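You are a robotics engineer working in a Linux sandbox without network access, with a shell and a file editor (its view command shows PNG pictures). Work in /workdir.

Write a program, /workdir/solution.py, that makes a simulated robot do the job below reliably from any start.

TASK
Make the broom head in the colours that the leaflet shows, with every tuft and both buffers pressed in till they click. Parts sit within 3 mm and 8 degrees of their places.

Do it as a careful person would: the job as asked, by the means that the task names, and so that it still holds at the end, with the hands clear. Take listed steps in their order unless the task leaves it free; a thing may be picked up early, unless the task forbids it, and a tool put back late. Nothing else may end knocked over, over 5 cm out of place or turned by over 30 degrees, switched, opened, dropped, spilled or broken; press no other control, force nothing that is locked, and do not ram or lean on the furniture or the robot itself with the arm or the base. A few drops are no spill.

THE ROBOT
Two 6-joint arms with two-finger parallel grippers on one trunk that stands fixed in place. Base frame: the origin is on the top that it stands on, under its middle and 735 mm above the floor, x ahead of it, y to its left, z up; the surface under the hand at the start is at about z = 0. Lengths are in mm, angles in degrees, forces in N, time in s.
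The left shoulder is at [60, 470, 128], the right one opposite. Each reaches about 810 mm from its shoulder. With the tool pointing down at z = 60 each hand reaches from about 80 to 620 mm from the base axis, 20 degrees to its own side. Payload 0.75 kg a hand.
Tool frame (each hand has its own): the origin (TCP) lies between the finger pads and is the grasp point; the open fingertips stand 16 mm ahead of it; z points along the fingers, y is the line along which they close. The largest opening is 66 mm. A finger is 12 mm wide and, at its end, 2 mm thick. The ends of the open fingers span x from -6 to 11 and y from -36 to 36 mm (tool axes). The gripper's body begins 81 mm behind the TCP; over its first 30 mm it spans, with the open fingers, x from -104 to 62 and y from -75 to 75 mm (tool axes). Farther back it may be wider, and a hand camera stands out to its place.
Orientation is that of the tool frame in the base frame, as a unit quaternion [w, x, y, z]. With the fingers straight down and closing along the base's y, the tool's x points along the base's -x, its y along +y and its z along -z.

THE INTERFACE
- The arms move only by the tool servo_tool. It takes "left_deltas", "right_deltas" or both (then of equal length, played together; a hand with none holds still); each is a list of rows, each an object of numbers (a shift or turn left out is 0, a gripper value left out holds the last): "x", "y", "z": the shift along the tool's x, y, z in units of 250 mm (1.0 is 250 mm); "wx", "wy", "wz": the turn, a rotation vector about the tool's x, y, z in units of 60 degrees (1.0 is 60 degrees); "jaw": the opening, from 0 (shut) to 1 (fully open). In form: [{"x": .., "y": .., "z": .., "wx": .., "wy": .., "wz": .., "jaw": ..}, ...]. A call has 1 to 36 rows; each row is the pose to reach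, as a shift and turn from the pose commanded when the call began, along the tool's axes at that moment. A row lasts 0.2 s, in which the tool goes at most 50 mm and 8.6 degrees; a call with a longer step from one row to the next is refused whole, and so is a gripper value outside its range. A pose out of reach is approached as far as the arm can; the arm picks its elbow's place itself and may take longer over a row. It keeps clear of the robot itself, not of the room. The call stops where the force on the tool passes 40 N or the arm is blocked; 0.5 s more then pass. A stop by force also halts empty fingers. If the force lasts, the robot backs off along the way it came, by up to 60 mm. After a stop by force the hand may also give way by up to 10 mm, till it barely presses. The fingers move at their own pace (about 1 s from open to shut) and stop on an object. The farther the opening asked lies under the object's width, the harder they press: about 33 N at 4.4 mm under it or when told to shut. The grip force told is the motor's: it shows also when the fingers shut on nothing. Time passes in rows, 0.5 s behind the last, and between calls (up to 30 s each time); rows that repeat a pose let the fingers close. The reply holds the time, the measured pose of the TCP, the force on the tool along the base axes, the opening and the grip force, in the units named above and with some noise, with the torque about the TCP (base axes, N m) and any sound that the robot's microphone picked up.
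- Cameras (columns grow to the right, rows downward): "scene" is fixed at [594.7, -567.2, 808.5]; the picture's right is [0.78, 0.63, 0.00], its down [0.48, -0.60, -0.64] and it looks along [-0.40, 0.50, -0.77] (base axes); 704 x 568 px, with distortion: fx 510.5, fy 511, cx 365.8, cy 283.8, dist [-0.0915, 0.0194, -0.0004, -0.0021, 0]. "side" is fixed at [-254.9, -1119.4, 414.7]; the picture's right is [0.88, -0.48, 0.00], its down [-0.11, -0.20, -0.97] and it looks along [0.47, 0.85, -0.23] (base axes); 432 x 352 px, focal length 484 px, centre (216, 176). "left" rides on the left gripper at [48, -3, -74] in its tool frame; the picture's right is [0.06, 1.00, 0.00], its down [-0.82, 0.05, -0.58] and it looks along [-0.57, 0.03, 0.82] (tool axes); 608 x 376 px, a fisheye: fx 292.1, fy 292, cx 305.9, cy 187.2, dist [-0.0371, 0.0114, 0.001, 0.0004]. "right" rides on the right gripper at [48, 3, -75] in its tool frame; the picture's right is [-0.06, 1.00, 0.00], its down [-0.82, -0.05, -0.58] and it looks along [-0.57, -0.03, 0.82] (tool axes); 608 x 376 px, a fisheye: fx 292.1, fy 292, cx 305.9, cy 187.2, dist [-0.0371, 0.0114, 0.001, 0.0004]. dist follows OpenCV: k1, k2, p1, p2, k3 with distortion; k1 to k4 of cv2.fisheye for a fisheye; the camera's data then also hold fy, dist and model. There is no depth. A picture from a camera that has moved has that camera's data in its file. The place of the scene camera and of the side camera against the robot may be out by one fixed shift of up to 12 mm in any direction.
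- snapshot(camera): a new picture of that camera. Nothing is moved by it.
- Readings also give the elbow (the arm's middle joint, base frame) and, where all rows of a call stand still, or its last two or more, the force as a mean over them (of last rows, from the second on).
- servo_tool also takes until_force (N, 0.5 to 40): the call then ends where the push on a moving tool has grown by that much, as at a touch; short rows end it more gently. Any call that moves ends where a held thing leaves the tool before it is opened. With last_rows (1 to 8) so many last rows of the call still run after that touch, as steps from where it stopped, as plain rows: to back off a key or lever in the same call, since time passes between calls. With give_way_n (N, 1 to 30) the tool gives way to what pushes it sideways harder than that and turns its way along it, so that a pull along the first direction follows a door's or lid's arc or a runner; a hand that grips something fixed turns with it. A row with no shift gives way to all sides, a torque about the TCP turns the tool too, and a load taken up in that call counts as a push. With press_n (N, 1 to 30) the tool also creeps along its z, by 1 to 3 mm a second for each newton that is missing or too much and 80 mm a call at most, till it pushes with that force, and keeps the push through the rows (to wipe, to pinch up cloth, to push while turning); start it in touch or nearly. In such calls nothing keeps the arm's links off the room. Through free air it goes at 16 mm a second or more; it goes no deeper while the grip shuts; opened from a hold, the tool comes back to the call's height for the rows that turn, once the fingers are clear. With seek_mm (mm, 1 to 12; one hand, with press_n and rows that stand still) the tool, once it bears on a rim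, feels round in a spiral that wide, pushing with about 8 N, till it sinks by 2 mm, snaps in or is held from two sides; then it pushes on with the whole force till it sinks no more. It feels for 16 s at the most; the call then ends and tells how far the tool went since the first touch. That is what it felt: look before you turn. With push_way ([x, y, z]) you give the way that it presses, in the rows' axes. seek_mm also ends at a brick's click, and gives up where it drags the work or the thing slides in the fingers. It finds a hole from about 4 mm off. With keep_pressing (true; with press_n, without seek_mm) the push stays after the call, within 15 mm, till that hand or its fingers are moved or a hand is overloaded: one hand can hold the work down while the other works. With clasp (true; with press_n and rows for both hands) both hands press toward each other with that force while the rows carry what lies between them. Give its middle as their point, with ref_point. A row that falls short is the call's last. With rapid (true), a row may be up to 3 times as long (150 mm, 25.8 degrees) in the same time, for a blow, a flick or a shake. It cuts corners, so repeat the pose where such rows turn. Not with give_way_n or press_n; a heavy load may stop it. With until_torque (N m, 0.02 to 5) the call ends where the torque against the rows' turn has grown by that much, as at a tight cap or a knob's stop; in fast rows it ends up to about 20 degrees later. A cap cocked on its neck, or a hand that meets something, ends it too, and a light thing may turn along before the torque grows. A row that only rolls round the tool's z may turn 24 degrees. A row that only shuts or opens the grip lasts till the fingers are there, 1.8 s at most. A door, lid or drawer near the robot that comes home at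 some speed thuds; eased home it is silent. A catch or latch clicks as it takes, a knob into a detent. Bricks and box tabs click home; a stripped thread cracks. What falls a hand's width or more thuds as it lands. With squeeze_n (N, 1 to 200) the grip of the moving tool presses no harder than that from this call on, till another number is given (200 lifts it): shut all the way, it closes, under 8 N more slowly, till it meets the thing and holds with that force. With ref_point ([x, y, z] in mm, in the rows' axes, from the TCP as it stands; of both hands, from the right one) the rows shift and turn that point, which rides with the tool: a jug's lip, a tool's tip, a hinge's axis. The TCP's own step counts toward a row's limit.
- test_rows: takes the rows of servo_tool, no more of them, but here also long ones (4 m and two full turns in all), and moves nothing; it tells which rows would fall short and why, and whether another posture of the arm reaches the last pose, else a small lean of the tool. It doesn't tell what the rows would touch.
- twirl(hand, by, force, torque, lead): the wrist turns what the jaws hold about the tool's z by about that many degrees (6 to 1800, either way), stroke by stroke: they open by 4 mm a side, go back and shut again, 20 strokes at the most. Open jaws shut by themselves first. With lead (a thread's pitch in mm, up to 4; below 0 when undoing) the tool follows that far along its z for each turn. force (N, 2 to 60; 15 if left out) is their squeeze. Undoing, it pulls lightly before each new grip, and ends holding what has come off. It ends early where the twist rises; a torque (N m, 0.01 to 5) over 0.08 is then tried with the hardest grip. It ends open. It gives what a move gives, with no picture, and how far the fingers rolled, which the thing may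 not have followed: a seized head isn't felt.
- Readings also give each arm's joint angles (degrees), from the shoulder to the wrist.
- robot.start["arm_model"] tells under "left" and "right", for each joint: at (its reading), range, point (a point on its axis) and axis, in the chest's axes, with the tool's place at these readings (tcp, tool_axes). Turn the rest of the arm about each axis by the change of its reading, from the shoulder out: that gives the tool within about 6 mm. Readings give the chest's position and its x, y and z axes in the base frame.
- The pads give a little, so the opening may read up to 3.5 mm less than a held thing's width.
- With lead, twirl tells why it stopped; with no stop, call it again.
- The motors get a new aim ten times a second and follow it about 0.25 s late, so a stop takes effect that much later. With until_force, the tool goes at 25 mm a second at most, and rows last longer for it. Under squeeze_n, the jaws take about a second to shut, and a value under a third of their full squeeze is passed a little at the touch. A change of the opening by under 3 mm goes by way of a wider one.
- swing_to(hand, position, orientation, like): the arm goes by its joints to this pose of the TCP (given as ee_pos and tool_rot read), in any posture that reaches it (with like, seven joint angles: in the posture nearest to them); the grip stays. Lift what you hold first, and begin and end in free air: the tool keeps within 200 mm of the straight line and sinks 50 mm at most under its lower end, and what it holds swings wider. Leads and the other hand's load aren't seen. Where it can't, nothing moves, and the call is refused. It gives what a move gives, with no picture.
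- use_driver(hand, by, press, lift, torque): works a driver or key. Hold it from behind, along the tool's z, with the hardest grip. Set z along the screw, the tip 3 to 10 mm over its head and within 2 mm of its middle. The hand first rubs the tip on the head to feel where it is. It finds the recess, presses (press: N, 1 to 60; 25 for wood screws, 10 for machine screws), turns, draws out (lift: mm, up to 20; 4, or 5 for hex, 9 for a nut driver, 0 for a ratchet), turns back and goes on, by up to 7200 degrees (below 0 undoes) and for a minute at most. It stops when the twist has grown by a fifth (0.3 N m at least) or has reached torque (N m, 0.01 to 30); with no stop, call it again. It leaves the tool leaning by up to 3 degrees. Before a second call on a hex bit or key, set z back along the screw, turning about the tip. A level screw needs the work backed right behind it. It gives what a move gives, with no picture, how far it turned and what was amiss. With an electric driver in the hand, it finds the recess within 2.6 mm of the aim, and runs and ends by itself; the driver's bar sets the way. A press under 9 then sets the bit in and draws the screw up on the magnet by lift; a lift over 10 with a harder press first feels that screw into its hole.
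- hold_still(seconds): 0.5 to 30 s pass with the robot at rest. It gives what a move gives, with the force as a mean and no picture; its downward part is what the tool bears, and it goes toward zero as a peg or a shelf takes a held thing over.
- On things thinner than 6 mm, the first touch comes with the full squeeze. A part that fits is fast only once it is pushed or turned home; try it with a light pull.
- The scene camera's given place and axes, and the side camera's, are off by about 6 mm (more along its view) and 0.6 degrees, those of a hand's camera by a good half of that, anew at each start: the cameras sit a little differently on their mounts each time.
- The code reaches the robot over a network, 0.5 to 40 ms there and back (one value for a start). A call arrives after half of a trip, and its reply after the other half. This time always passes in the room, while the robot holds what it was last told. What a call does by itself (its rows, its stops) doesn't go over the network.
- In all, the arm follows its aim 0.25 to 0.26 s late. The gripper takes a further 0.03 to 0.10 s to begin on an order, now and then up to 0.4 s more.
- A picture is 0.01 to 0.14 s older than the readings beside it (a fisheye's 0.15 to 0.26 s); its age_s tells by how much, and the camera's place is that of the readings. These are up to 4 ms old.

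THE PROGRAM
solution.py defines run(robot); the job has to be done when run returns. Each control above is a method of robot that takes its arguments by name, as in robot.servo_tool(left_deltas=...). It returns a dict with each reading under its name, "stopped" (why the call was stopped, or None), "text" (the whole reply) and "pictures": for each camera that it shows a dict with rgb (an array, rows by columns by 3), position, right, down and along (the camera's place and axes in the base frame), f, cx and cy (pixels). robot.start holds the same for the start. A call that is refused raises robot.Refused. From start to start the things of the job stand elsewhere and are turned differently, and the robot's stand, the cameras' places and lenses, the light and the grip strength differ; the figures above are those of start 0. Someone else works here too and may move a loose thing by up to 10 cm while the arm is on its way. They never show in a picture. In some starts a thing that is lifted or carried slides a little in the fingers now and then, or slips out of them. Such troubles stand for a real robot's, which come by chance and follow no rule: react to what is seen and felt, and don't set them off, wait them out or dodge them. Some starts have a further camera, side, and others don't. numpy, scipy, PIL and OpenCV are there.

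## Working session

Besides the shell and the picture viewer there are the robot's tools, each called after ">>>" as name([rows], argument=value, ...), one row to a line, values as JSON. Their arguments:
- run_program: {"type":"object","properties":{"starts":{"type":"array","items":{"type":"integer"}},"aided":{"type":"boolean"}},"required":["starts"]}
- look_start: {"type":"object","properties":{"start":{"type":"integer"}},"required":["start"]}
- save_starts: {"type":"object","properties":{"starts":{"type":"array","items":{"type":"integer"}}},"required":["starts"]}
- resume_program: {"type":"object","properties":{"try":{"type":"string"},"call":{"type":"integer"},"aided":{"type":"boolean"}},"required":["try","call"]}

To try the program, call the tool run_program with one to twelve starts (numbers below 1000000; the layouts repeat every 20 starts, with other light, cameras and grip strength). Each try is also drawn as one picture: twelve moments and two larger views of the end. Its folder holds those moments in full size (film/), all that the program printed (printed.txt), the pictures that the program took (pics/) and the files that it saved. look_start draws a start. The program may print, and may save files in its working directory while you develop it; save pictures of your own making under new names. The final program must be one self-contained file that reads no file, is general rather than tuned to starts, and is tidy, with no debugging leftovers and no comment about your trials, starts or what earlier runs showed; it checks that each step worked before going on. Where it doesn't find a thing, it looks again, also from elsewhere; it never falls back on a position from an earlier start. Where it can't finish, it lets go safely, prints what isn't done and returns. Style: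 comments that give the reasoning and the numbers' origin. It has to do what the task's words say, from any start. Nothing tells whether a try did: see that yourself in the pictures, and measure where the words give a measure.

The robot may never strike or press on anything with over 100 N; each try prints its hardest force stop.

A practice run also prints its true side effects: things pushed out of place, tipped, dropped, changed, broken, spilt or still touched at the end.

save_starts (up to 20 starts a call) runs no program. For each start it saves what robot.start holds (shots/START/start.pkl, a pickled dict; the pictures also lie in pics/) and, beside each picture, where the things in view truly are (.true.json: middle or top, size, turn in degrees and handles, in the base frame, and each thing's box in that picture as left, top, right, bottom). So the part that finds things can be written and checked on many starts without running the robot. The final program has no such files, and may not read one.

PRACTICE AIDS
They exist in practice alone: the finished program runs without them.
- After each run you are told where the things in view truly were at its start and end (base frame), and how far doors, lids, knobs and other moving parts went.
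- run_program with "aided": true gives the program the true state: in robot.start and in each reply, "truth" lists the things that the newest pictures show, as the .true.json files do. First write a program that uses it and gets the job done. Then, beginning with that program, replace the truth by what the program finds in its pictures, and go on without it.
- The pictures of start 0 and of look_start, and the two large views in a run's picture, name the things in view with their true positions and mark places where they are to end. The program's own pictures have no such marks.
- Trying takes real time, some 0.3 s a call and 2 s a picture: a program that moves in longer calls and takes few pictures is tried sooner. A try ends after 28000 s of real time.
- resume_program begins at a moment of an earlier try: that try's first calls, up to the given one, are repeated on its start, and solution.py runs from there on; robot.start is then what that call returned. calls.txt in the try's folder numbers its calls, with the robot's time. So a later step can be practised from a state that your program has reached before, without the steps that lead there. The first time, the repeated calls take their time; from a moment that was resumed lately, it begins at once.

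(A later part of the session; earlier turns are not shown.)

>>> run_program(starts=[1,2,4,6,7,8,10,11,15,17], aided=true)

```text
start 1: the program ran to its end; ended at 1396 s after 996 calls; force stops 0; side effects: none; picture: runs/018_start1/film.png
truly, at the start (base frame, mm): cream tuft middle [458.0, 313.0, 52.0], turned -128.0 degrees; cream tuft middle [315.0, 376.0, 40.0], turned 141.0 degrees; cream tuft middle [458.0, -361.0, 52.0], turned -156.0 degrees; cream tuft middle [460.0, 185.0, 52.0], turned -76.0 degrees; cream tuft middle [349.0, 62.0, 52.0], turned -77.0 degrees; cream tuft middle [294.0, 173.0, 52.0], turned -118.0 degrees; golden tuft middle [333.0, -135.0, 52.0], turned 41.0 degrees; golden tuft middle [360.0, -399.0, 52.0], turned 33.0 degrees; golden tuft middle [279.0, -382.0, 52.0], turned -132.0 degrees; golden tuft middle [465.0, -254.0, 52.0], turned 70.0 degrees; dark brown tuft middle [307.0, 238.0, 52.0], turned 71.0 degrees; dark brown tuft middle [327.0, -196.0, 52.0], turned 62.0 degrees; dark brown tuft middle [465.0, -121.0, 52.0], turned 85.0 degrees; dark brown tuft middle [468.0, 258.0, 52.0], turned 156.0 degrees; rubber buffer middle [374.0, -25.0, 20.0], turned 46.0 degrees; rubber buffer middle [289.0, -270.0, 20.0], turned -107.0 degrees
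truly, at the end (base frame, mm): cream tuft middle [280.0, 5.0, 62.0], turned -157.0 degrees; cream tuft middle [280.0, -35.0, 62.0], turned 163.0 degrees; cream tuft middle [281.0, -75.0, 62.0], turned -112.0 degrees; cream tuft middle [238.0, 5.0, 62.0], turned -63.0 degrees; cream tuft middle [239.0, -75.0, 62.0], turned -109.0 degrees; cream tuft middle [238.0, -35.0, 62.0], turned -119.0 degrees; golden tuft middle [239.0, -115.0, 62.0], turned -20.0 degrees; golden tuft middle [281.0, -115.0, 62.0], turned 62.0 degrees; golden tuft middle [260.0, -53.0, 105.0], turned 179.0 degrees; golden tuft middle [238.0, 45.0, 62.0], turned 175.0 degrees; dark brown tuft middle [307.0, 238.0, 52.0], turned 71.0 degrees; dark brown tuft middle [327.0, -196.0, 52.0], turned 62.0 degrees; dark brown tuft middle [465.0, -121.0, 52.0], turned 85.0 degrees; dark brown tuft middle [468.0, 258.0, 52.0], turned 156.0 degrees; rubber buffer middle [374.0, -25.0, 20.0], turned 46.0 degrees; rubber buffer middle [289.0, -270.0, 20.0], turned -107.0 degrees
136 Trying again: dropped
406 Trying again: dropped
557 Trying again: no golden part is found that can be brought to a seat
601 Trying again: no golden part is found that can be brought to a seat
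688 Trying again: no golden part is found that can be brought to a seat
775 Trying again: no golden part is found that can be brought to a seat
819 Trying again: no golden part is found that can be brought to a seat
863 Trying again: no golden part is found that can be brought to a seat
907 Trying again: no golden part is found that can be brought to a seat
951 Trying again: no golden part is found that can be brought to a seat
995 Stopped: no golden part is found that can be brought to a seat
996 Not done: 1 golden part(s) are not set.
996 Not done: 4 dark part(s) are not set.
996 Not done: 2 buffer part(s) are not set.

start 2: the program ran to its end; ended at 1277 s after 922 calls; force stops 0; side effects: none; picture: runs/018_start2/film.png
truly, at the start (base frame, mm): cream tuft middle [315.0, 30.0, 52.0], turned -79.0 degrees; cream tuft middle [290.0, 110.0, 52.0], turned 170.0 degrees; cream tuft middle [408.0, -75.0, 52.0], turned 79.0 degrees; cream tuft middle [435.0, 35.0, 52.0], turned 156.0 degrees; cream tuft middle [454.0, 342.0, 52.0], turned 130.0 degrees; cream tuft middle [321.0, 452.0, 25.0], turned 166.0 degrees; golden tuft middle [416.0, -357.0, 52.0], turned -175.0 degrees; golden tuft middle [273.0, -348.0, 52.0], turned -45.0 degrees; golden tuft middle [506.0, -305.0, 10.0], turned -104.0 degrees; golden tuft middle [375.0, 78.0, 52.0], turned 131.0 degrees; dark brown tuft middle [430.0, 267.0, 52.0], turned 114.0 degrees; dark brown tuft middle [346.0, -71.0, 52.0], turned 156.0 degrees; dark brown tuft middle [411.0, -278.0, 52.0], turned 69.0 degrees; dark brown tuft middle [225.0, 237.0, 52.0], turned 134.0 degrees; rubber buffer middle [428.0, -199.0, 20.0], turned -149.0 degrees; rubber buffer middle [437.0, 94.0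, 20.0], turned 83.0 degrees
truly, at the end (base frame, mm): cream tuft middle [188.0, 15.0, 62.0], turned -109.0 degrees; cream tuft middle [231.0, -25.0, 62.0], turned 154.0 degrees; cream tuft middle [189.0, -25.0, 62.0], turned 64.0 degrees; cream tuft middle [230.0, 15.0, 62.0], turned 108.0 degrees; cream tuft middle [188.0, 55.0, 62.0], turned -170.0 degrees; cream tuft middle [230.0, 55.0, 62.0], turned 33.0 degrees; golden tuft middle [220.0, -53.0, 66.0], turned -159.0 degrees; golden tuft middle [189.0, -65.0, 62.0], turned -76.0 degrees; golden tuft middle [188.0, 95.0, 62.0], turned -160.0 degrees; golden tuft middle [230.0, 95.0, 62.0], turned 83.0 degrees; dark brown tuft middle [430.0, 267.0, 52.0], turned 114.0 degrees; dark brown tuft middle [346.0, -71.0, 52.0], turned 156.0 degrees; dark brown tuft middle [411.0, -278.0, 52.0], turned 69.0 degrees; dark brown tuft middle [225.0, 237.0, 52.0], turned 134.0 degrees; rubber buffer middle [428.0, -199.0, 20.0], turned -149.0 degrees; rubber buffer middle [414.0, 35.0, 20.0], turned 84.0 degrees
318 Trying again: dropped
525 Trying again: no golden part is found that can be brought to a seat
569 Trying again: no golden part is found that can be brought to a seat
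613 Trying again: no golden part is found that can be brought to a seat
657 Trying again: no golden part is found that can be brought to a seat
701 Trying again: no golden part is found that can be brought to a seat
745 Trying again: no golden part is found that can be brought to a seat
789 Trying again: no golden part is found that can be brought to a seat
833 Trying again: no golden part is found that can be brought to a seat
877 Trying again: no golden part is found that can be brought to a seat
921 Stopped: no golden part is found that can be brought to a seat
922 Not done: 1 golden part(s) are not set.
922 Not done: 4 dark part(s) are not set.
922 Not done: 2 buffer part(s) are not set.

start 4: the program ran to its end; ended at 1264 s after 937 calls; force stops 0; side effects: none; picture: runs/018_start4/film.png
truly, at the start (base frame, mm): cream tuft middle [381.0, -48.0, 52.0], turned -169.0 degrees; cream tuft middle [240.0, 211.0, 52.0], turned -54.0 degrees; cream tuft middle [421.0, 83.0, 52.0], turned 175.0 degrees; cream tuft middle [245.0, 151.0, 52.0], turned -162.0 degrees; cream tuft middle [320.0, 304.0, 52.0], turned -134.0 degrees; cream tuft middle [347.0, -101.0, 52.0], turned 178.0 degrees; golden tuft middle [411.0, -305.0, 52.0], turned 75.0 degrees; golden tuft middle [405.0, -253.0, 52.0], turned 108.0 degrees; golden tuft middle [422.0, -372.0, 52.0], turned -89.0 degrees; golden tuft middle [423.0, -165.0, 52.0], turned 92.0 degrees; dark brown tuft middle [394.0, -120.0, 52.0], turned -95.0 degrees; dark brown tuft middle [314.0, -463.0, 52.0], turned 100.0 degrees; dark brown tuft middle [365.0, -172.0, 52.0], turned -16.0 degrees; dark brown tuft middle [428.0, 215.0, 52.0], turned -132.0 degrees; rubber buffer middle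 [378.0, 297.0, 20.0], turned -9.0 degrees; rubber buffer middle [238.0, -326.0, 20.0], turned 39.0 degrees
truly, at the end (base frame, mm): cream tuft middle [231.0, -125.0, 62.0], turned -138.0 degrees; cream tuft middle [188.0, -45.0, 62.0], turned 37.0 degrees; cream tuft middle [230.0, -85.0, 62.0], turned 129.0 degrees; cream tuft middle [173.0, -337.0, 22.0], turned -180.0 degrees; cream tuft middle [230.0, -45.0, 62.0], turned 150.0 degrees; cream tuft middle [189.0, -125.0, 62.0], turned 177.0 degrees; golden tuft middle [411.0, -305.0, 52.0], turned 75.0 degrees; golden tuft middle [405.0, -253.0, 52.0], turned 108.0 degrees; golden tuft middle [422.0, -372.0, 52.0], turned -89.0 degrees; golden tuft middle [423.0, -165.0, 52.0], turned 92.0 degrees; dark brown tuft middle [394.0, -120.0, 52.0], turned -95.0 degrees; dark brown tuft middle [314.0, -463.0, 52.0], turned 100.0 degrees; dark brown tuft middle [365.0, -172.0, 52.0], turned -16.0 degrees; dark brown tuft middle [428.0, 215.0, 52.0], turned -132.0 degrees; rubber buffer middle [378.0, 297.0, 20.0], turned -9.0 degrees; rubber buffer middle [414.0, -432.0, 20.0], turned 172.0 degrees
206 Trying again: dropped
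335 Trying again: the cream part is not properly in the hand
445 Trying again: the cream part is not properly in the hand
520 Trying again: the cream part is not properly in the hand
633 Trying again: the cream part is not properly in the hand
716 Trying again: no cream part is found that can be brought to a seat
760 Trying again: no cream part is found that can be brought to a seat
804 Trying again: no cream part is found that can be brought to a seat
848 Trying again: no cream part is found that can be brought to a seat
892 Trying again: no cream part is found that can be brought to a seat
936 Stopped: no cream part is found that can be brought to a seat
937 Not done: 1 cream part(s) are not set.
937 Not done: 4 golden part(s) are not set.
937 Not done: 4 dark part(s) are not set.
937 Not done: 2 buffer part(s) are not set.

start 6: the program ran to its end; ended at 1000 s after 753 calls; force stops 0; side effects: none; picture: runs/018_start6/film.png
truly, at the start (base frame, mm): cream tuft middle [501.0, 360.0, 52.0], turned -165.0 degrees; cream tuft middle [297.0, 440.0, 52.0], turned -179.0 degrees; cream tuft middle [488.0, -1.0, 52.0], turned -24.0 degrees; cream tuft middle [490.0, 143.0, 52.0], turned -170.0 degrees; cream tuft middle [429.0, 168.0, 52.0], turned -134.0 degrees; cream tuft middle [267.0, 338.0, 52.0], turned 137.0 degrees; golden tuft middle [365.0, -288.0, 52.0], turned -31.0 degrees; golden tuft middle [402.0, -35.0, 52.0], turned -85.0 degrees; golden tuft middle [317.0, -331.0, 52.0], turned -137.0 degrees; golden tuft middle [300.0, -227.0, 52.0], turned 3.0 degrees; dark brown tuft middle [480.0, 291.0, 52.0], turned 105.0 degrees; dark brown tuft middle [429.0, -320.0, 52.0], turned -162.0 degrees; dark brown tuft middle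 [374.0, 15.0, 52.0], turned -129.0 degrees; dark brown tuft middle [459.0, 236.0, 52.0], turned -175.0 degrees; rubber buffer middle [260.0, -180.0, 20.0], turned -102.0 degrees; rubber buffer middle [336.0, 92.0, 20.0], turned 163.0 degrees
truly, at the end (base frame, mm): cream tuft middle [238.0, 105.0, 62.0], turned -120.0 degrees; cream tuft middle [280.0, 105.0, 62.0], turned 151.0 degrees; cream tuft middle [238.0, 65.0, 62.0], turned -70.0 degrees; cream tuft middle [280.0, 65.0, 62.0], turned 99.0 degrees; cream tuft middle [238.0, 25.0, 62.0], turned -122.0 degrees; cream tuft middle [280.0, 25.0, 62.0], turned -20.0 degrees; golden tuft middle [238.0, -15.0, 62.0], turned 75.0 degrees; golden tuft middle [280.0, 145.0, 62.0], turned -115.0 degrees; golden tuft middle [280.0, -15.0, 62.0], turned -124.0 degrees; golden tuft middle [238.0, 145.0, 62.0], turned 95.0 degrees; dark brown tuft middle [280.0, 185.0, 62.0], turned 88.0 degrees; dark brown tuft middle [280.0, -55.0, 62.0], turned -132.0 degrees; dark brown tuft middle [238.0, -55.0, 62.0], turned -145.0 degrees; dark brown tuft middle [238.0, 185.0, 62.0], turned 92.0 degrees; rubber buffer middle [259.0, -98.0, 30.0], turned -13.0 degrees; rubber buffer middle [259.0, 228.0, 30.0], turned -44.0 degrees
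200 Trying again: dropped
665 Trying again: dropped
753 Done: all tufts and both buffers clicked home.

start 7: the program ran to its end; ended at 995 s after 738 calls; force stops 0; side effects: none; picture: runs/018_start7/film.png
truly, at the start (base frame, mm): cream tuft middle [341.0, 392.0, 52.0], turned 14.0 degrees; cream tuft middle [455.0, 311.0, 52.0], turned 154.0 degrees; cream tuft middle [470.0, -200.0, 52.0], turned 11.0 degrees; cream tuft middle [421.0, -20.0, 52.0], turned -44.0 degrees; cream tuft middle [430.0, 88.0, 52.0], turned 5.0 degrees; cream tuft middle [423.0, 395.0, 52.0], turned 52.0 degrees; golden tuft middle [484.0, 84.0, 52.0], turned 3.0 degrees; golden tuft middle [434.0, -345.0, 52.0], turned 49.0 degrees; golden tuft middle [309.0, -374.0, 52.0], turned -28.0 degrees; golden tuft middle [483.0, -14.0, 52.0], turned 13.0 degrees; dark brown tuft middle [470.0, 240.0, 52.0], turned 82.0 degrees; dark brown tuft middle [371.0, 9.0, 52.0], turned -64.0 degrees; dark brown tuft middle [494.0, -334.0, 52.0], turned -123.0 degrees; dark brown tuft middle [262.0, 272.0, 52.0], turned -174.0 degrees; rubber buffer middle [312.0, 266.0, 20.0], turned 175.0 degrees; rubber buffer middle [364.0, -69.0, 20.0], turned -41.0 degrees
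truly, at the end (base frame, mm): cream tuft middle [280.0, 55.0, 62.0], turned -17.0 degrees; cream tuft middle [238.0, 55.0, 62.0], turned -147.0 degrees; cream tuft middle [281.0, -25.0, 62.0], turned 72.0 degrees; cream tuft middle [280.0, 15.0, 62.0], turned -14.0 degrees; cream tuft middle [239.0, -25.0, 62.0], turned 20.0 degrees; cream tuft middle [357.0, 111.0, 22.0], turned 29.0 degrees; golden tuft middle [484.0, 84.0, 52.0], turned 3.0 degrees; golden tuft middle [434.0, -345.0, 52.0], turned 49.0 degrees; golden tuft middle [309.0, -374.0, 52.0], turned -28.0 degrees; golden tuft middle [483.0, -14.0, 52.0], turned 13.0 degrees; dark brown tuft middle [470.0, 240.0, 52.0], turned 82.0 degrees; dark brown tuft middle [371.0, 9.0, 52.0], turned -64.0 degrees; dark brown tuft middle [494.0, -334.0, 52.0], turned -123.0 degrees; dark brown tuft middle [262.0, 272.0, 52.0], turned -174.0 degrees; rubber buffer middle [312.0, 266.0, 20.0], turned 175.0 degrees; rubber buffer middle [364.0, -69.0, 20.0], turned -41.0 degrees
136 Trying again: dropped
341 Trying again: no cream part is found that can be brought to a seat
385 Trying again: no cream part is found that can be brought to a seat
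429 Trying again: no cream part is found that can be brought to a seat
473 Trying again: no cream part is found that can be brought to a seat
517 Trying again: no cream part is found that can be brought to a seat
561 Trying again: no cream part is found that can be brought to a seat
605 Trying again: no cream part is found that can be brought to a seat
649 Trying again: no cream part is found that can be brought to a seat
693 Trying again: no cream part is found that can be brought to a seat
737 Stopped: no cream part is found that can be brought to a seat
738 Not done: 1 cream part(s) are not set.
738 Not done: 4 golden part(s) are not set.
738 Not done: 4 dark part(s) are not set.
738 Not done: 2 buffer part(s) are not set.

start 8: the program ran to its end; ended at 1278 s after 988 calls; force stops 0; side effects: none; picture: runs/018_start8/film.png
truly, at the start (base frame, mm): cream tuft middle [236.0, 342.0, 52.0], turned -118.0 degrees; cream tuft middle [407.0, 346.0, 52.0], turned -173.0 degrees; cream tuft middle [299.0, -342.0, 40.0], turned -75.0 degrees; cream tuft middle [373.0, 73.0, 52.0], turned 160.0 degrees; cream tuft middle [218.0, 391.0, 52.0], turned -117.0 degrees; cream tuft middle [436.0, 287.0, 52.0], turned 21.0 degrees; golden tuft middle [436.0, -119.0, 52.0], turned -48.0 degrees; golden tuft middle [423.0, -178.0, 52.0], turned -134.0 degrees; golden tuft middle [256.0, -251.0, 52.0], turned 67.0 degrees; golden tuft middle [254.0, -305.0, 52.0], turned 2.0 degrees; dark brown tuft middle [506.0, 344.0, 10.0], turned -91.0 degrees; dark brown tuft middle [346.0, -43.0, 52.0], turned -23.0 degrees; dark brown tuft middle [207.0, -227.0, 52.0], turned -68.0 degrees; dark brown tuft middle [383.0, 157.0, 52.0], turned -65.0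 degrees; rubber buffer middle [430.0, -19.0, 20.0], turned 77.0 degrees; rubber buffer middle [296.0, 42.0, 20.0], turned -119.0 degrees
truly, at the end (base frame, mm): cream tuft middle [189.0, 25.0, 62.0], turned -14.0 degrees; cream tuft middle [189.0, 105.0, 62.0], turned -113.0 degrees; cream tuft middle [231.0, 25.0, 62.0], turned -75.0 degrees; cream tuft middle [189.0, 65.0, 62.0], turned 128.0 degrees; cream tuft middle [231.0, 105.0, 62.0], turned -132.0 degrees; cream tuft middle [231.0, 65.0, 62.0], turned -87.0 degrees; golden tuft middle [189.0, 145.0, 62.0], turned -33.0 degrees; golden tuft middle [189.0, -15.0, 62.0], turned -120.0 degrees; golden tuft middle [231.0, -15.0, 62.0], turned 51.0 degrees; golden tuft middle [270.0, -77.0, 22.0], turned 163.0 degrees; dark brown tuft middle [506.0, 344.0, 10.0], turned -91.0 degrees; dark brown tuft middle [364.0, -225.0, 52.0], turned -82.0 degrees; dark brown tuft middle [207.0, -227.0, 52.0], turned -68.0 degrees; dark brown tuft middle [383.0, 157.0, 52.0], turned -65.0 degrees; rubber buffer middle [430.0, -19.0, 20.0], turned 77.0 degrees; rubber buffer middle [296.0, 42.0, 20.0], turned -119.0 degrees
321 Trying again: the right arm was stopped in row 15 (right hand): the held thing left the tool; the commanded pose is now the measured one
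591 Trying again: no golden part is found that can be brought to a seat
635 Trying again: no golden part is found that can be brought to a seat
679 Trying again: no golden part is found that can be brought to a seat
723 Trying again: no golden part is found that can be brought to a seat
767 Trying again: no golden part is found that can be brought to a seat
811 Trying again: no golden part is found that can be brought to a seat
855 Trying again: no golden part is found that can be brought to a seat
899 Trying again: no golden part is found that can be brought to a seat
943 Trying again: no golden part is found that can be brought to a seat
987 Stopped: no golden part is found that can be brought to a seat
988 Not done: 1 golden part(s) are not set.
988 Not done: 4 dark part(s) are not set.
988 Not done: 2 buffer part(s) are not set.

start 10: the program ran to its end; ended at 986 s after 752 calls; force stops 0; side effects: none; picture: runs/018_start10/film.png
truly, at the start (base frame, mm): cream tuft middle [414.0, 42.0, 52.0], turned -56.0 degrees; cream tuft middle [495.0, 269.0, 52.0], turned -69.0 degrees; cream tuft middle [327.0, -193.0, 52.0], turned -15.0 degrees; cream tuft middle [366.0, -119.0, 52.0], turned -83.0 degrees; cream tuft middle [479.0, 76.0, 52.0], turned 13.0 degrees; cream tuft middle [362.0, 351.0, 52.0], turned -172.0 degrees; golden tuft middle [448.0, -409.0, 52.0], turned 120.0 degrees; golden tuft middle [489.0, -150.0, 52.0], turned -99.0 degrees; golden tuft middle [463.0, -12.0, 52.0], turned 73.0 degrees; golden tuft middle [295.0, -407.0, 52.0], turned -5.0 degrees; dark brown tuft middle [466.0, 157.0, 52.0], turned 5.0 degrees; dark brown tuft middle [464.0, -224.0, 52.0], turned 50.0 degrees; dark brown tuft middle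 [470.0, -338.0, 52.0], turned 65.0 degrees; dark brown tuft middle [324.0, 109.0, 52.0], turned -85.0 degrees; rubber buffer middle [259.0, 192.0, 20.0], turned 46.0 degrees; rubber buffer middle [442.0, -123.0, 20.0], turned -1.0 degrees
truly, at the end (base frame, mm): cream tuft middle [238.0, -35.0, 62.0], turned -101.0 degrees; cream tuft middle [238.0, 5.0, 62.0], turned -53.0 degrees; cream tuft middle [281.0, -75.0, 62.0], turned -3.0 degrees; cream tuft middle [239.0, -75.0, 62.0], turned -175.0 degrees; cream tuft middle [280.0, -35.0, 62.0], turned -34.0 degrees; cream tuft middle [280.0, 5.0, 62.0], turned 52.0 degrees; golden tuft middle [281.0, -115.0, 62.0], turned -120.0 degrees; golden tuft middle [239.0, -115.0, 62.0], turned -33.0 degrees; golden tuft middle [280.0, 45.0, 62.0], turned -2.0 degrees; golden tuft middle [238.0, 45.0, 62.0], turned 139.0 degrees; dark brown tuft middle [238.0, 85.0, 62.0], turned -55.0 degrees; dark brown tuft middle [239.0, -155.0, 62.0], turned 80.0 degrees; dark brown tuft middle [281.0, -155.0, 62.0], turned 94.0 degrees; dark brown tuft middle [280.0, 85.0, 62.0], turned -131.0 degrees; rubber buffer middle [259.0, 128.0, 30.0], turned 58.0 degrees; rubber buffer middle [260.0, -198.0, 30.0], turned 27.0 degrees
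348 Trying again: dropped
439 Trying again: dropped
752 Done: all tufts and both buffers clicked home.

start 11: the program ran to its end; ended at 1522 s after 1145 calls; force stops 0; side effects: none; picture: runs/018_start11/film.png
truly, at the start (base frame, mm): cream tuft middle [331.0, -43.0, 52.0], turned -78.0 degrees; cream tuft middle [283.0, 235.0, 52.0], turned -170.0 degrees; cream tuft middle [343.0, -481.0, 10.0], turned 177.0 degrees; cream tuft middle [477.0, 304.0, 52.0], turned 84.0 degrees; cream tuft middle [446.0, 242.0, 52.0], turned 148.0 degrees; cream tuft middle [362.0, 362.0, 52.0], turned -2.0 degrees; golden tuft middle [453.0, -311.0, 52.0], turned -23.0 degrees; golden tuft middle [441.0, 53.0, 52.0], turned 66.0 degrees; golden tuft middle [439.0, 1.0, 52.0], turned -99.0 degrees; golden tuft middle [366.0, -111.0, 52.0], turned 22.0 degrees; dark brown tuft middle [478.0, 174.0, 52.0], turned -59.0 degrees; dark brown tuft middle [355.0, -235.0, 52.0], turned -2.0 degrees; dark brown tuft middle [484.0, -32.0, 52.0], turned 21.0 degrees; dark brown tuft middle [466.0, 109.0, 52.0], turned -148.0 degrees; rubber buffer middle [481.0, -146.0, 20.0], turned 22.0 degrees; rubber buffer middle [449.0, -82.0, 20.0], turned -176.0 degrees
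truly, at the end (base frame, mm): cream tuft middle [281.0, -75.0, 62.0], turned -170.0 degrees; cream tuft middle [238.0, -35.0, 62.0], turned 100.0 degrees; cream tuft middle [280.0, -35.0, 62.0], turned -7.0 degrees; cream tuft middle [239.0, -75.0, 62.0], turned 131.0 degrees; cream tuft middle [238.0, 5.0, 62.0], turned -79.0 degrees; cream tuft middle [280.0, 5.0, 62.0], turned -123.0 degrees; golden tuft middle [281.0, -115.0, 62.0], turned 6.0 degrees; golden tuft middle [280.0, 45.0, 62.0], turned 52.0 degrees; golden tuft middle [238.0, 45.0, 62.0], turned -101.0 degrees; golden tuft middle [239.0, -115.0, 62.0], turned 35.0 degrees; dark brown tuft middle [280.0, 85.0, 62.0], turned -90.0 degrees; dark brown tuft middle [281.0, -155.0, 62.0], turned -52.0 degrees; dark brown tuft middle [239.0, -155.0, 62.0], turned 20.0 degrees; dark brown tuft middle [238.0, 85.0, 62.0], turned 167.0 degrees; rubber buffer middle [260.0, -198.0, 30.0], turned 18.0 degrees; rubber buffer middle [259.0, 128.0, 30.0], turned 152.0 degrees
173 Trying again: dropped
282 Trying again: dropped
487 Trying again: the fingers did not close on the cream part
590 Trying again: the cream part is not properly in the hand
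1145 Done: all tufts and both buffers clicked home.

start 15: the program ran to its end; ended at 1237 s after 959 calls; force stops 0; side effects: none; picture: runs/018_start15/film.png
truly, at the start (base frame, mm): cream tuft middle [353.0, 372.0, 52.0], turned -119.0 degrees; cream tuft middle [279.0, 409.0, 52.0], turned -140.0 degrees; cream tuft middle [364.0, -46.0, 52.0], turned -149.0 degrees; cream tuft middle [411.0, 71.0, 52.0], turned -64.0 degrees; cream tuft middle [349.0, 84.0, 52.0], turned -32.0 degrees; cream tuft middle [411.0, 351.0, 52.0], turned 159.0 degrees; golden tuft middle [385.0, -346.0, 52.0], turned -101.0 degrees; golden tuft middle [296.0, -57.0, 52.0], turned -168.0 degrees; golden tuft middle [433.0, -190.0, 52.0], turned 146.0 degrees; golden tuft middle [411.0, -256.0, 52.0], turned -29.0 degrees; dark brown tuft middle [224.0, 235.0, 52.0], turned 110.0 degrees; dark brown tuft middle [433.0, -118.0, 52.0], turned -152.0 degrees; dark brown tuft middle [259.0, -339.0, 52.0], turned 74.0 degrees; dark brown tuft middle [262.0, 343.0, 52.0], turned 88.0 degrees; rubber buffer middle [318.0, 9.0, 20.0], turned 138.0 degrees; rubber buffer middle [237.0, -219.0, 20.0], turned -135.0 degrees
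truly, at the end (base frame, mm): cream tuft middle [189.0, 55.0, 62.0], turned -50.0 degrees; cream tuft middle [231.0, 55.0, 62.0], turned -171.0 degrees; cream tuft middle [189.0, -25.0, 62.0], turned 180.0 degrees; cream tuft middle [231.0, 15.0, 62.0], turned -109.0 degrees; cream tuft middle [231.0, -25.0, 62.0], turned -95.0 degrees; cream tuft middle [189.0, 15.0, 62.0], turned -85.0 degrees; golden tuft middle [231.0, -65.0, 62.0], turned -87.0 degrees; golden tuft middle [231.0, 95.0, 62.0], turned 128.0 degrees; golden tuft middle [189.0, -65.0, 62.0], turned 117.0 degrees; golden tuft middle [189.0, 95.0, 62.0], turned -15.0 degrees; dark brown tuft middle [189.0, 135.0, 62.0], turned 34.0 degrees; dark brown tuft middle [189.0, -105.0, 62.0], turned -123.0 degrees; dark brown tuft middle [231.0, -105.0, 62.0], turned 57.0 degrees; dark brown tuft middle [231.0, 135.0, 62.0], turned -80.0 degrees; rubber buffer middle [210.0, 178.0, 30.0], turned -178.0 degrees; rubber buffer middle [210.0, -148.0, 30.0], turned -164.0 degrees
209 Trying again: the left arm was stopped in row 12 (left hand): the held thing left the tool; the commanded pose is now the measured one
591 Trying again: dropped
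718 Trying again: dropped
959 Done: all tufts and both buffers clicked home.

start 17: the program ran to its end; ended at 1821 s after 1334 calls; force stops 0; side effects: none; picture: runs/018_start17/film.png
truly, at the start (base frame, mm): cream tuft middle [412.0, -139.0, 52.0], turned 32.0 degrees; cream tuft middle [369.0, 402.0, 27.0], turned -168.0 degrees; cream tuft middle [433.0, -52.0, 52.0], turned -178.0 degrees; cream tuft middle [250.0, 280.0, 52.0], turned -117.0 degrees; cream tuft middle [435.0, 312.0, 52.0], turned 66.0 degrees; cream tuft middle [293.0, 356.0, 52.0], turned -177.0 degrees; golden tuft middle [360.0, -49.0, 52.0], turned 97.0 degrees; golden tuft middle [361.0, 66.0, 52.0], turned -117.0 degrees; golden tuft middle [441.0, -297.0, 52.0], turned 152.0 degrees; golden tuft middle [430.0, 52.0, 52.0], turned -44.0 degrees; dark brown tuft middle [412.0, 217.0, 52.0], turned 13.0 degrees; dark brown tuft middle [250.0, -241.0, 52.0], turned 122.0 degrees; dark brown tuft middle [413.0, -186.0, 52.0], turned -159.0 degrees; dark brown tuft middle [418.0, 151.0, 52.0], turned 146.0 degrees; rubber buffer middle [318.0, -124.0, 20.0], turned -161.0 degrees; rubber buffer middle [252.0, -296.0, 20.0], turned -96.0 degrees
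truly, at the end (base frame, mm): cream tuft middle [230.0, -75.0, 62.0], turned 30.0 degrees; cream tuft middle [214.0, -28.0, 46.0], turned -23.0 degrees; cream tuft middle [188.0, -35.0, 62.0], turned -132.0 degrees; cream tuft middle [230.0, -35.0, 62.0], turned -102.0 degrees; cream tuft middle [188.0, -75.0, 62.0], turned -24.0 degrees; cream tuft middle [188.0, 5.0, 62.0], turned -86.0 degrees; golden tuft middle [189.0, -115.0, 62.0], turned 127.0 degrees; golden tuft middle [230.0, 45.0, 62.0], turned -164.0 degrees; golden tuft middle [231.0, -115.0, 62.0], turned 167.0 degrees; golden tuft middle [188.0, 45.0, 62.0], turned -90.0 degrees; dark brown tuft middle [230.0, 85.0, 62.0], turned -2.0 degrees; dark brown tuft middle [231.0, -155.0, 62.0], turned 107.0 degrees; dark brown tuft middle [189.0, -155.0, 62.0], turned -68.0 degrees; dark brown tuft middle [188.0, 85.0, 62.0], turned 101.0 degrees; rubber buffer middle [209.0, 128.0, 30.0], turned 137.0 degrees; rubber buffer middle [210.0, -198.0, 30.0], turned -127.0 degrees
721 Trying again: no cream part is found that can be brought to a seat
808 Trying again: no cream part is found that can be brought to a seat
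852 Trying again: no cream part is found that can be brought to a seat
939 Trying again: no cream part is found that can be brought to a seat
983 Trying again: no cream part is found that can be brought to a seat
1027 Trying again: no cream part is found that can be brought to a seat
1114 Trying again: no cream part is found that can be brought to a seat
1201 Trying again: no cream part is found that can be brought to a seat
1245 Trying again: no cream part is found that can be brought to a seat
1289 Trying again: no cream part is found that can be brought to a seat
1333 Stopped: no cream part is found that can be brought to a seat
1334 Not done: 1 cream part(s) are not set.
1334 Not sure: the cream part at [234.   3.] was pressed, but gave no click.
```

```bash
cd /workdir && ls && wc -l src/*.py && cat mk.sh cfg.py
```

```text
cam.py
cfg.py
dev.py
e1.py
e2.py
e3.py
e4.py
e5.py
e6.py
e_cal.py
ed.py
f1.py
f2.py
g1.py
g2.py
g3.py
g4.py
g5.py
g6.py
h1.py
h2.py
h3.py
h4.py
h5.py
h6.py
j1.py
j2.py
j3.py
j4.py
j5.py
j6.py
j7.py
j8.py
kin.py
m1.py
m10.py
m11.py
m12.py
m13.py
m14.py
m15.py
m2.py
m3.py
m4.py
m5.py
m6.py
m7.py
m7g.py
m8.py
m9.py
mk.sh
mont.py
p1.py
p2.py
p3.py
pics
q1.py
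recal.py
runm.sh
runs
s1.py
shots
solution.py
src
src_v1
src_v2
start0
state0.pkl
t1.py
t2.py
v
x1.py
x2.py
x3.py
x4.py
x5.py
xlib.py
   68 src/a_head.py
  224 src/b_arm.py
  222 src/c_view.py
  207 src/d_fit.py
  109 src/dbg.py
  293 src/e_find.py
  142 src/f_plan.py
  364 src/g_job.py
   46 src/spy.py
 1675 total
#!/bin/bash
cat src/[a-z]_*.py "$@" > solution.py
CFG.update(drops=2,rate=.15)
```

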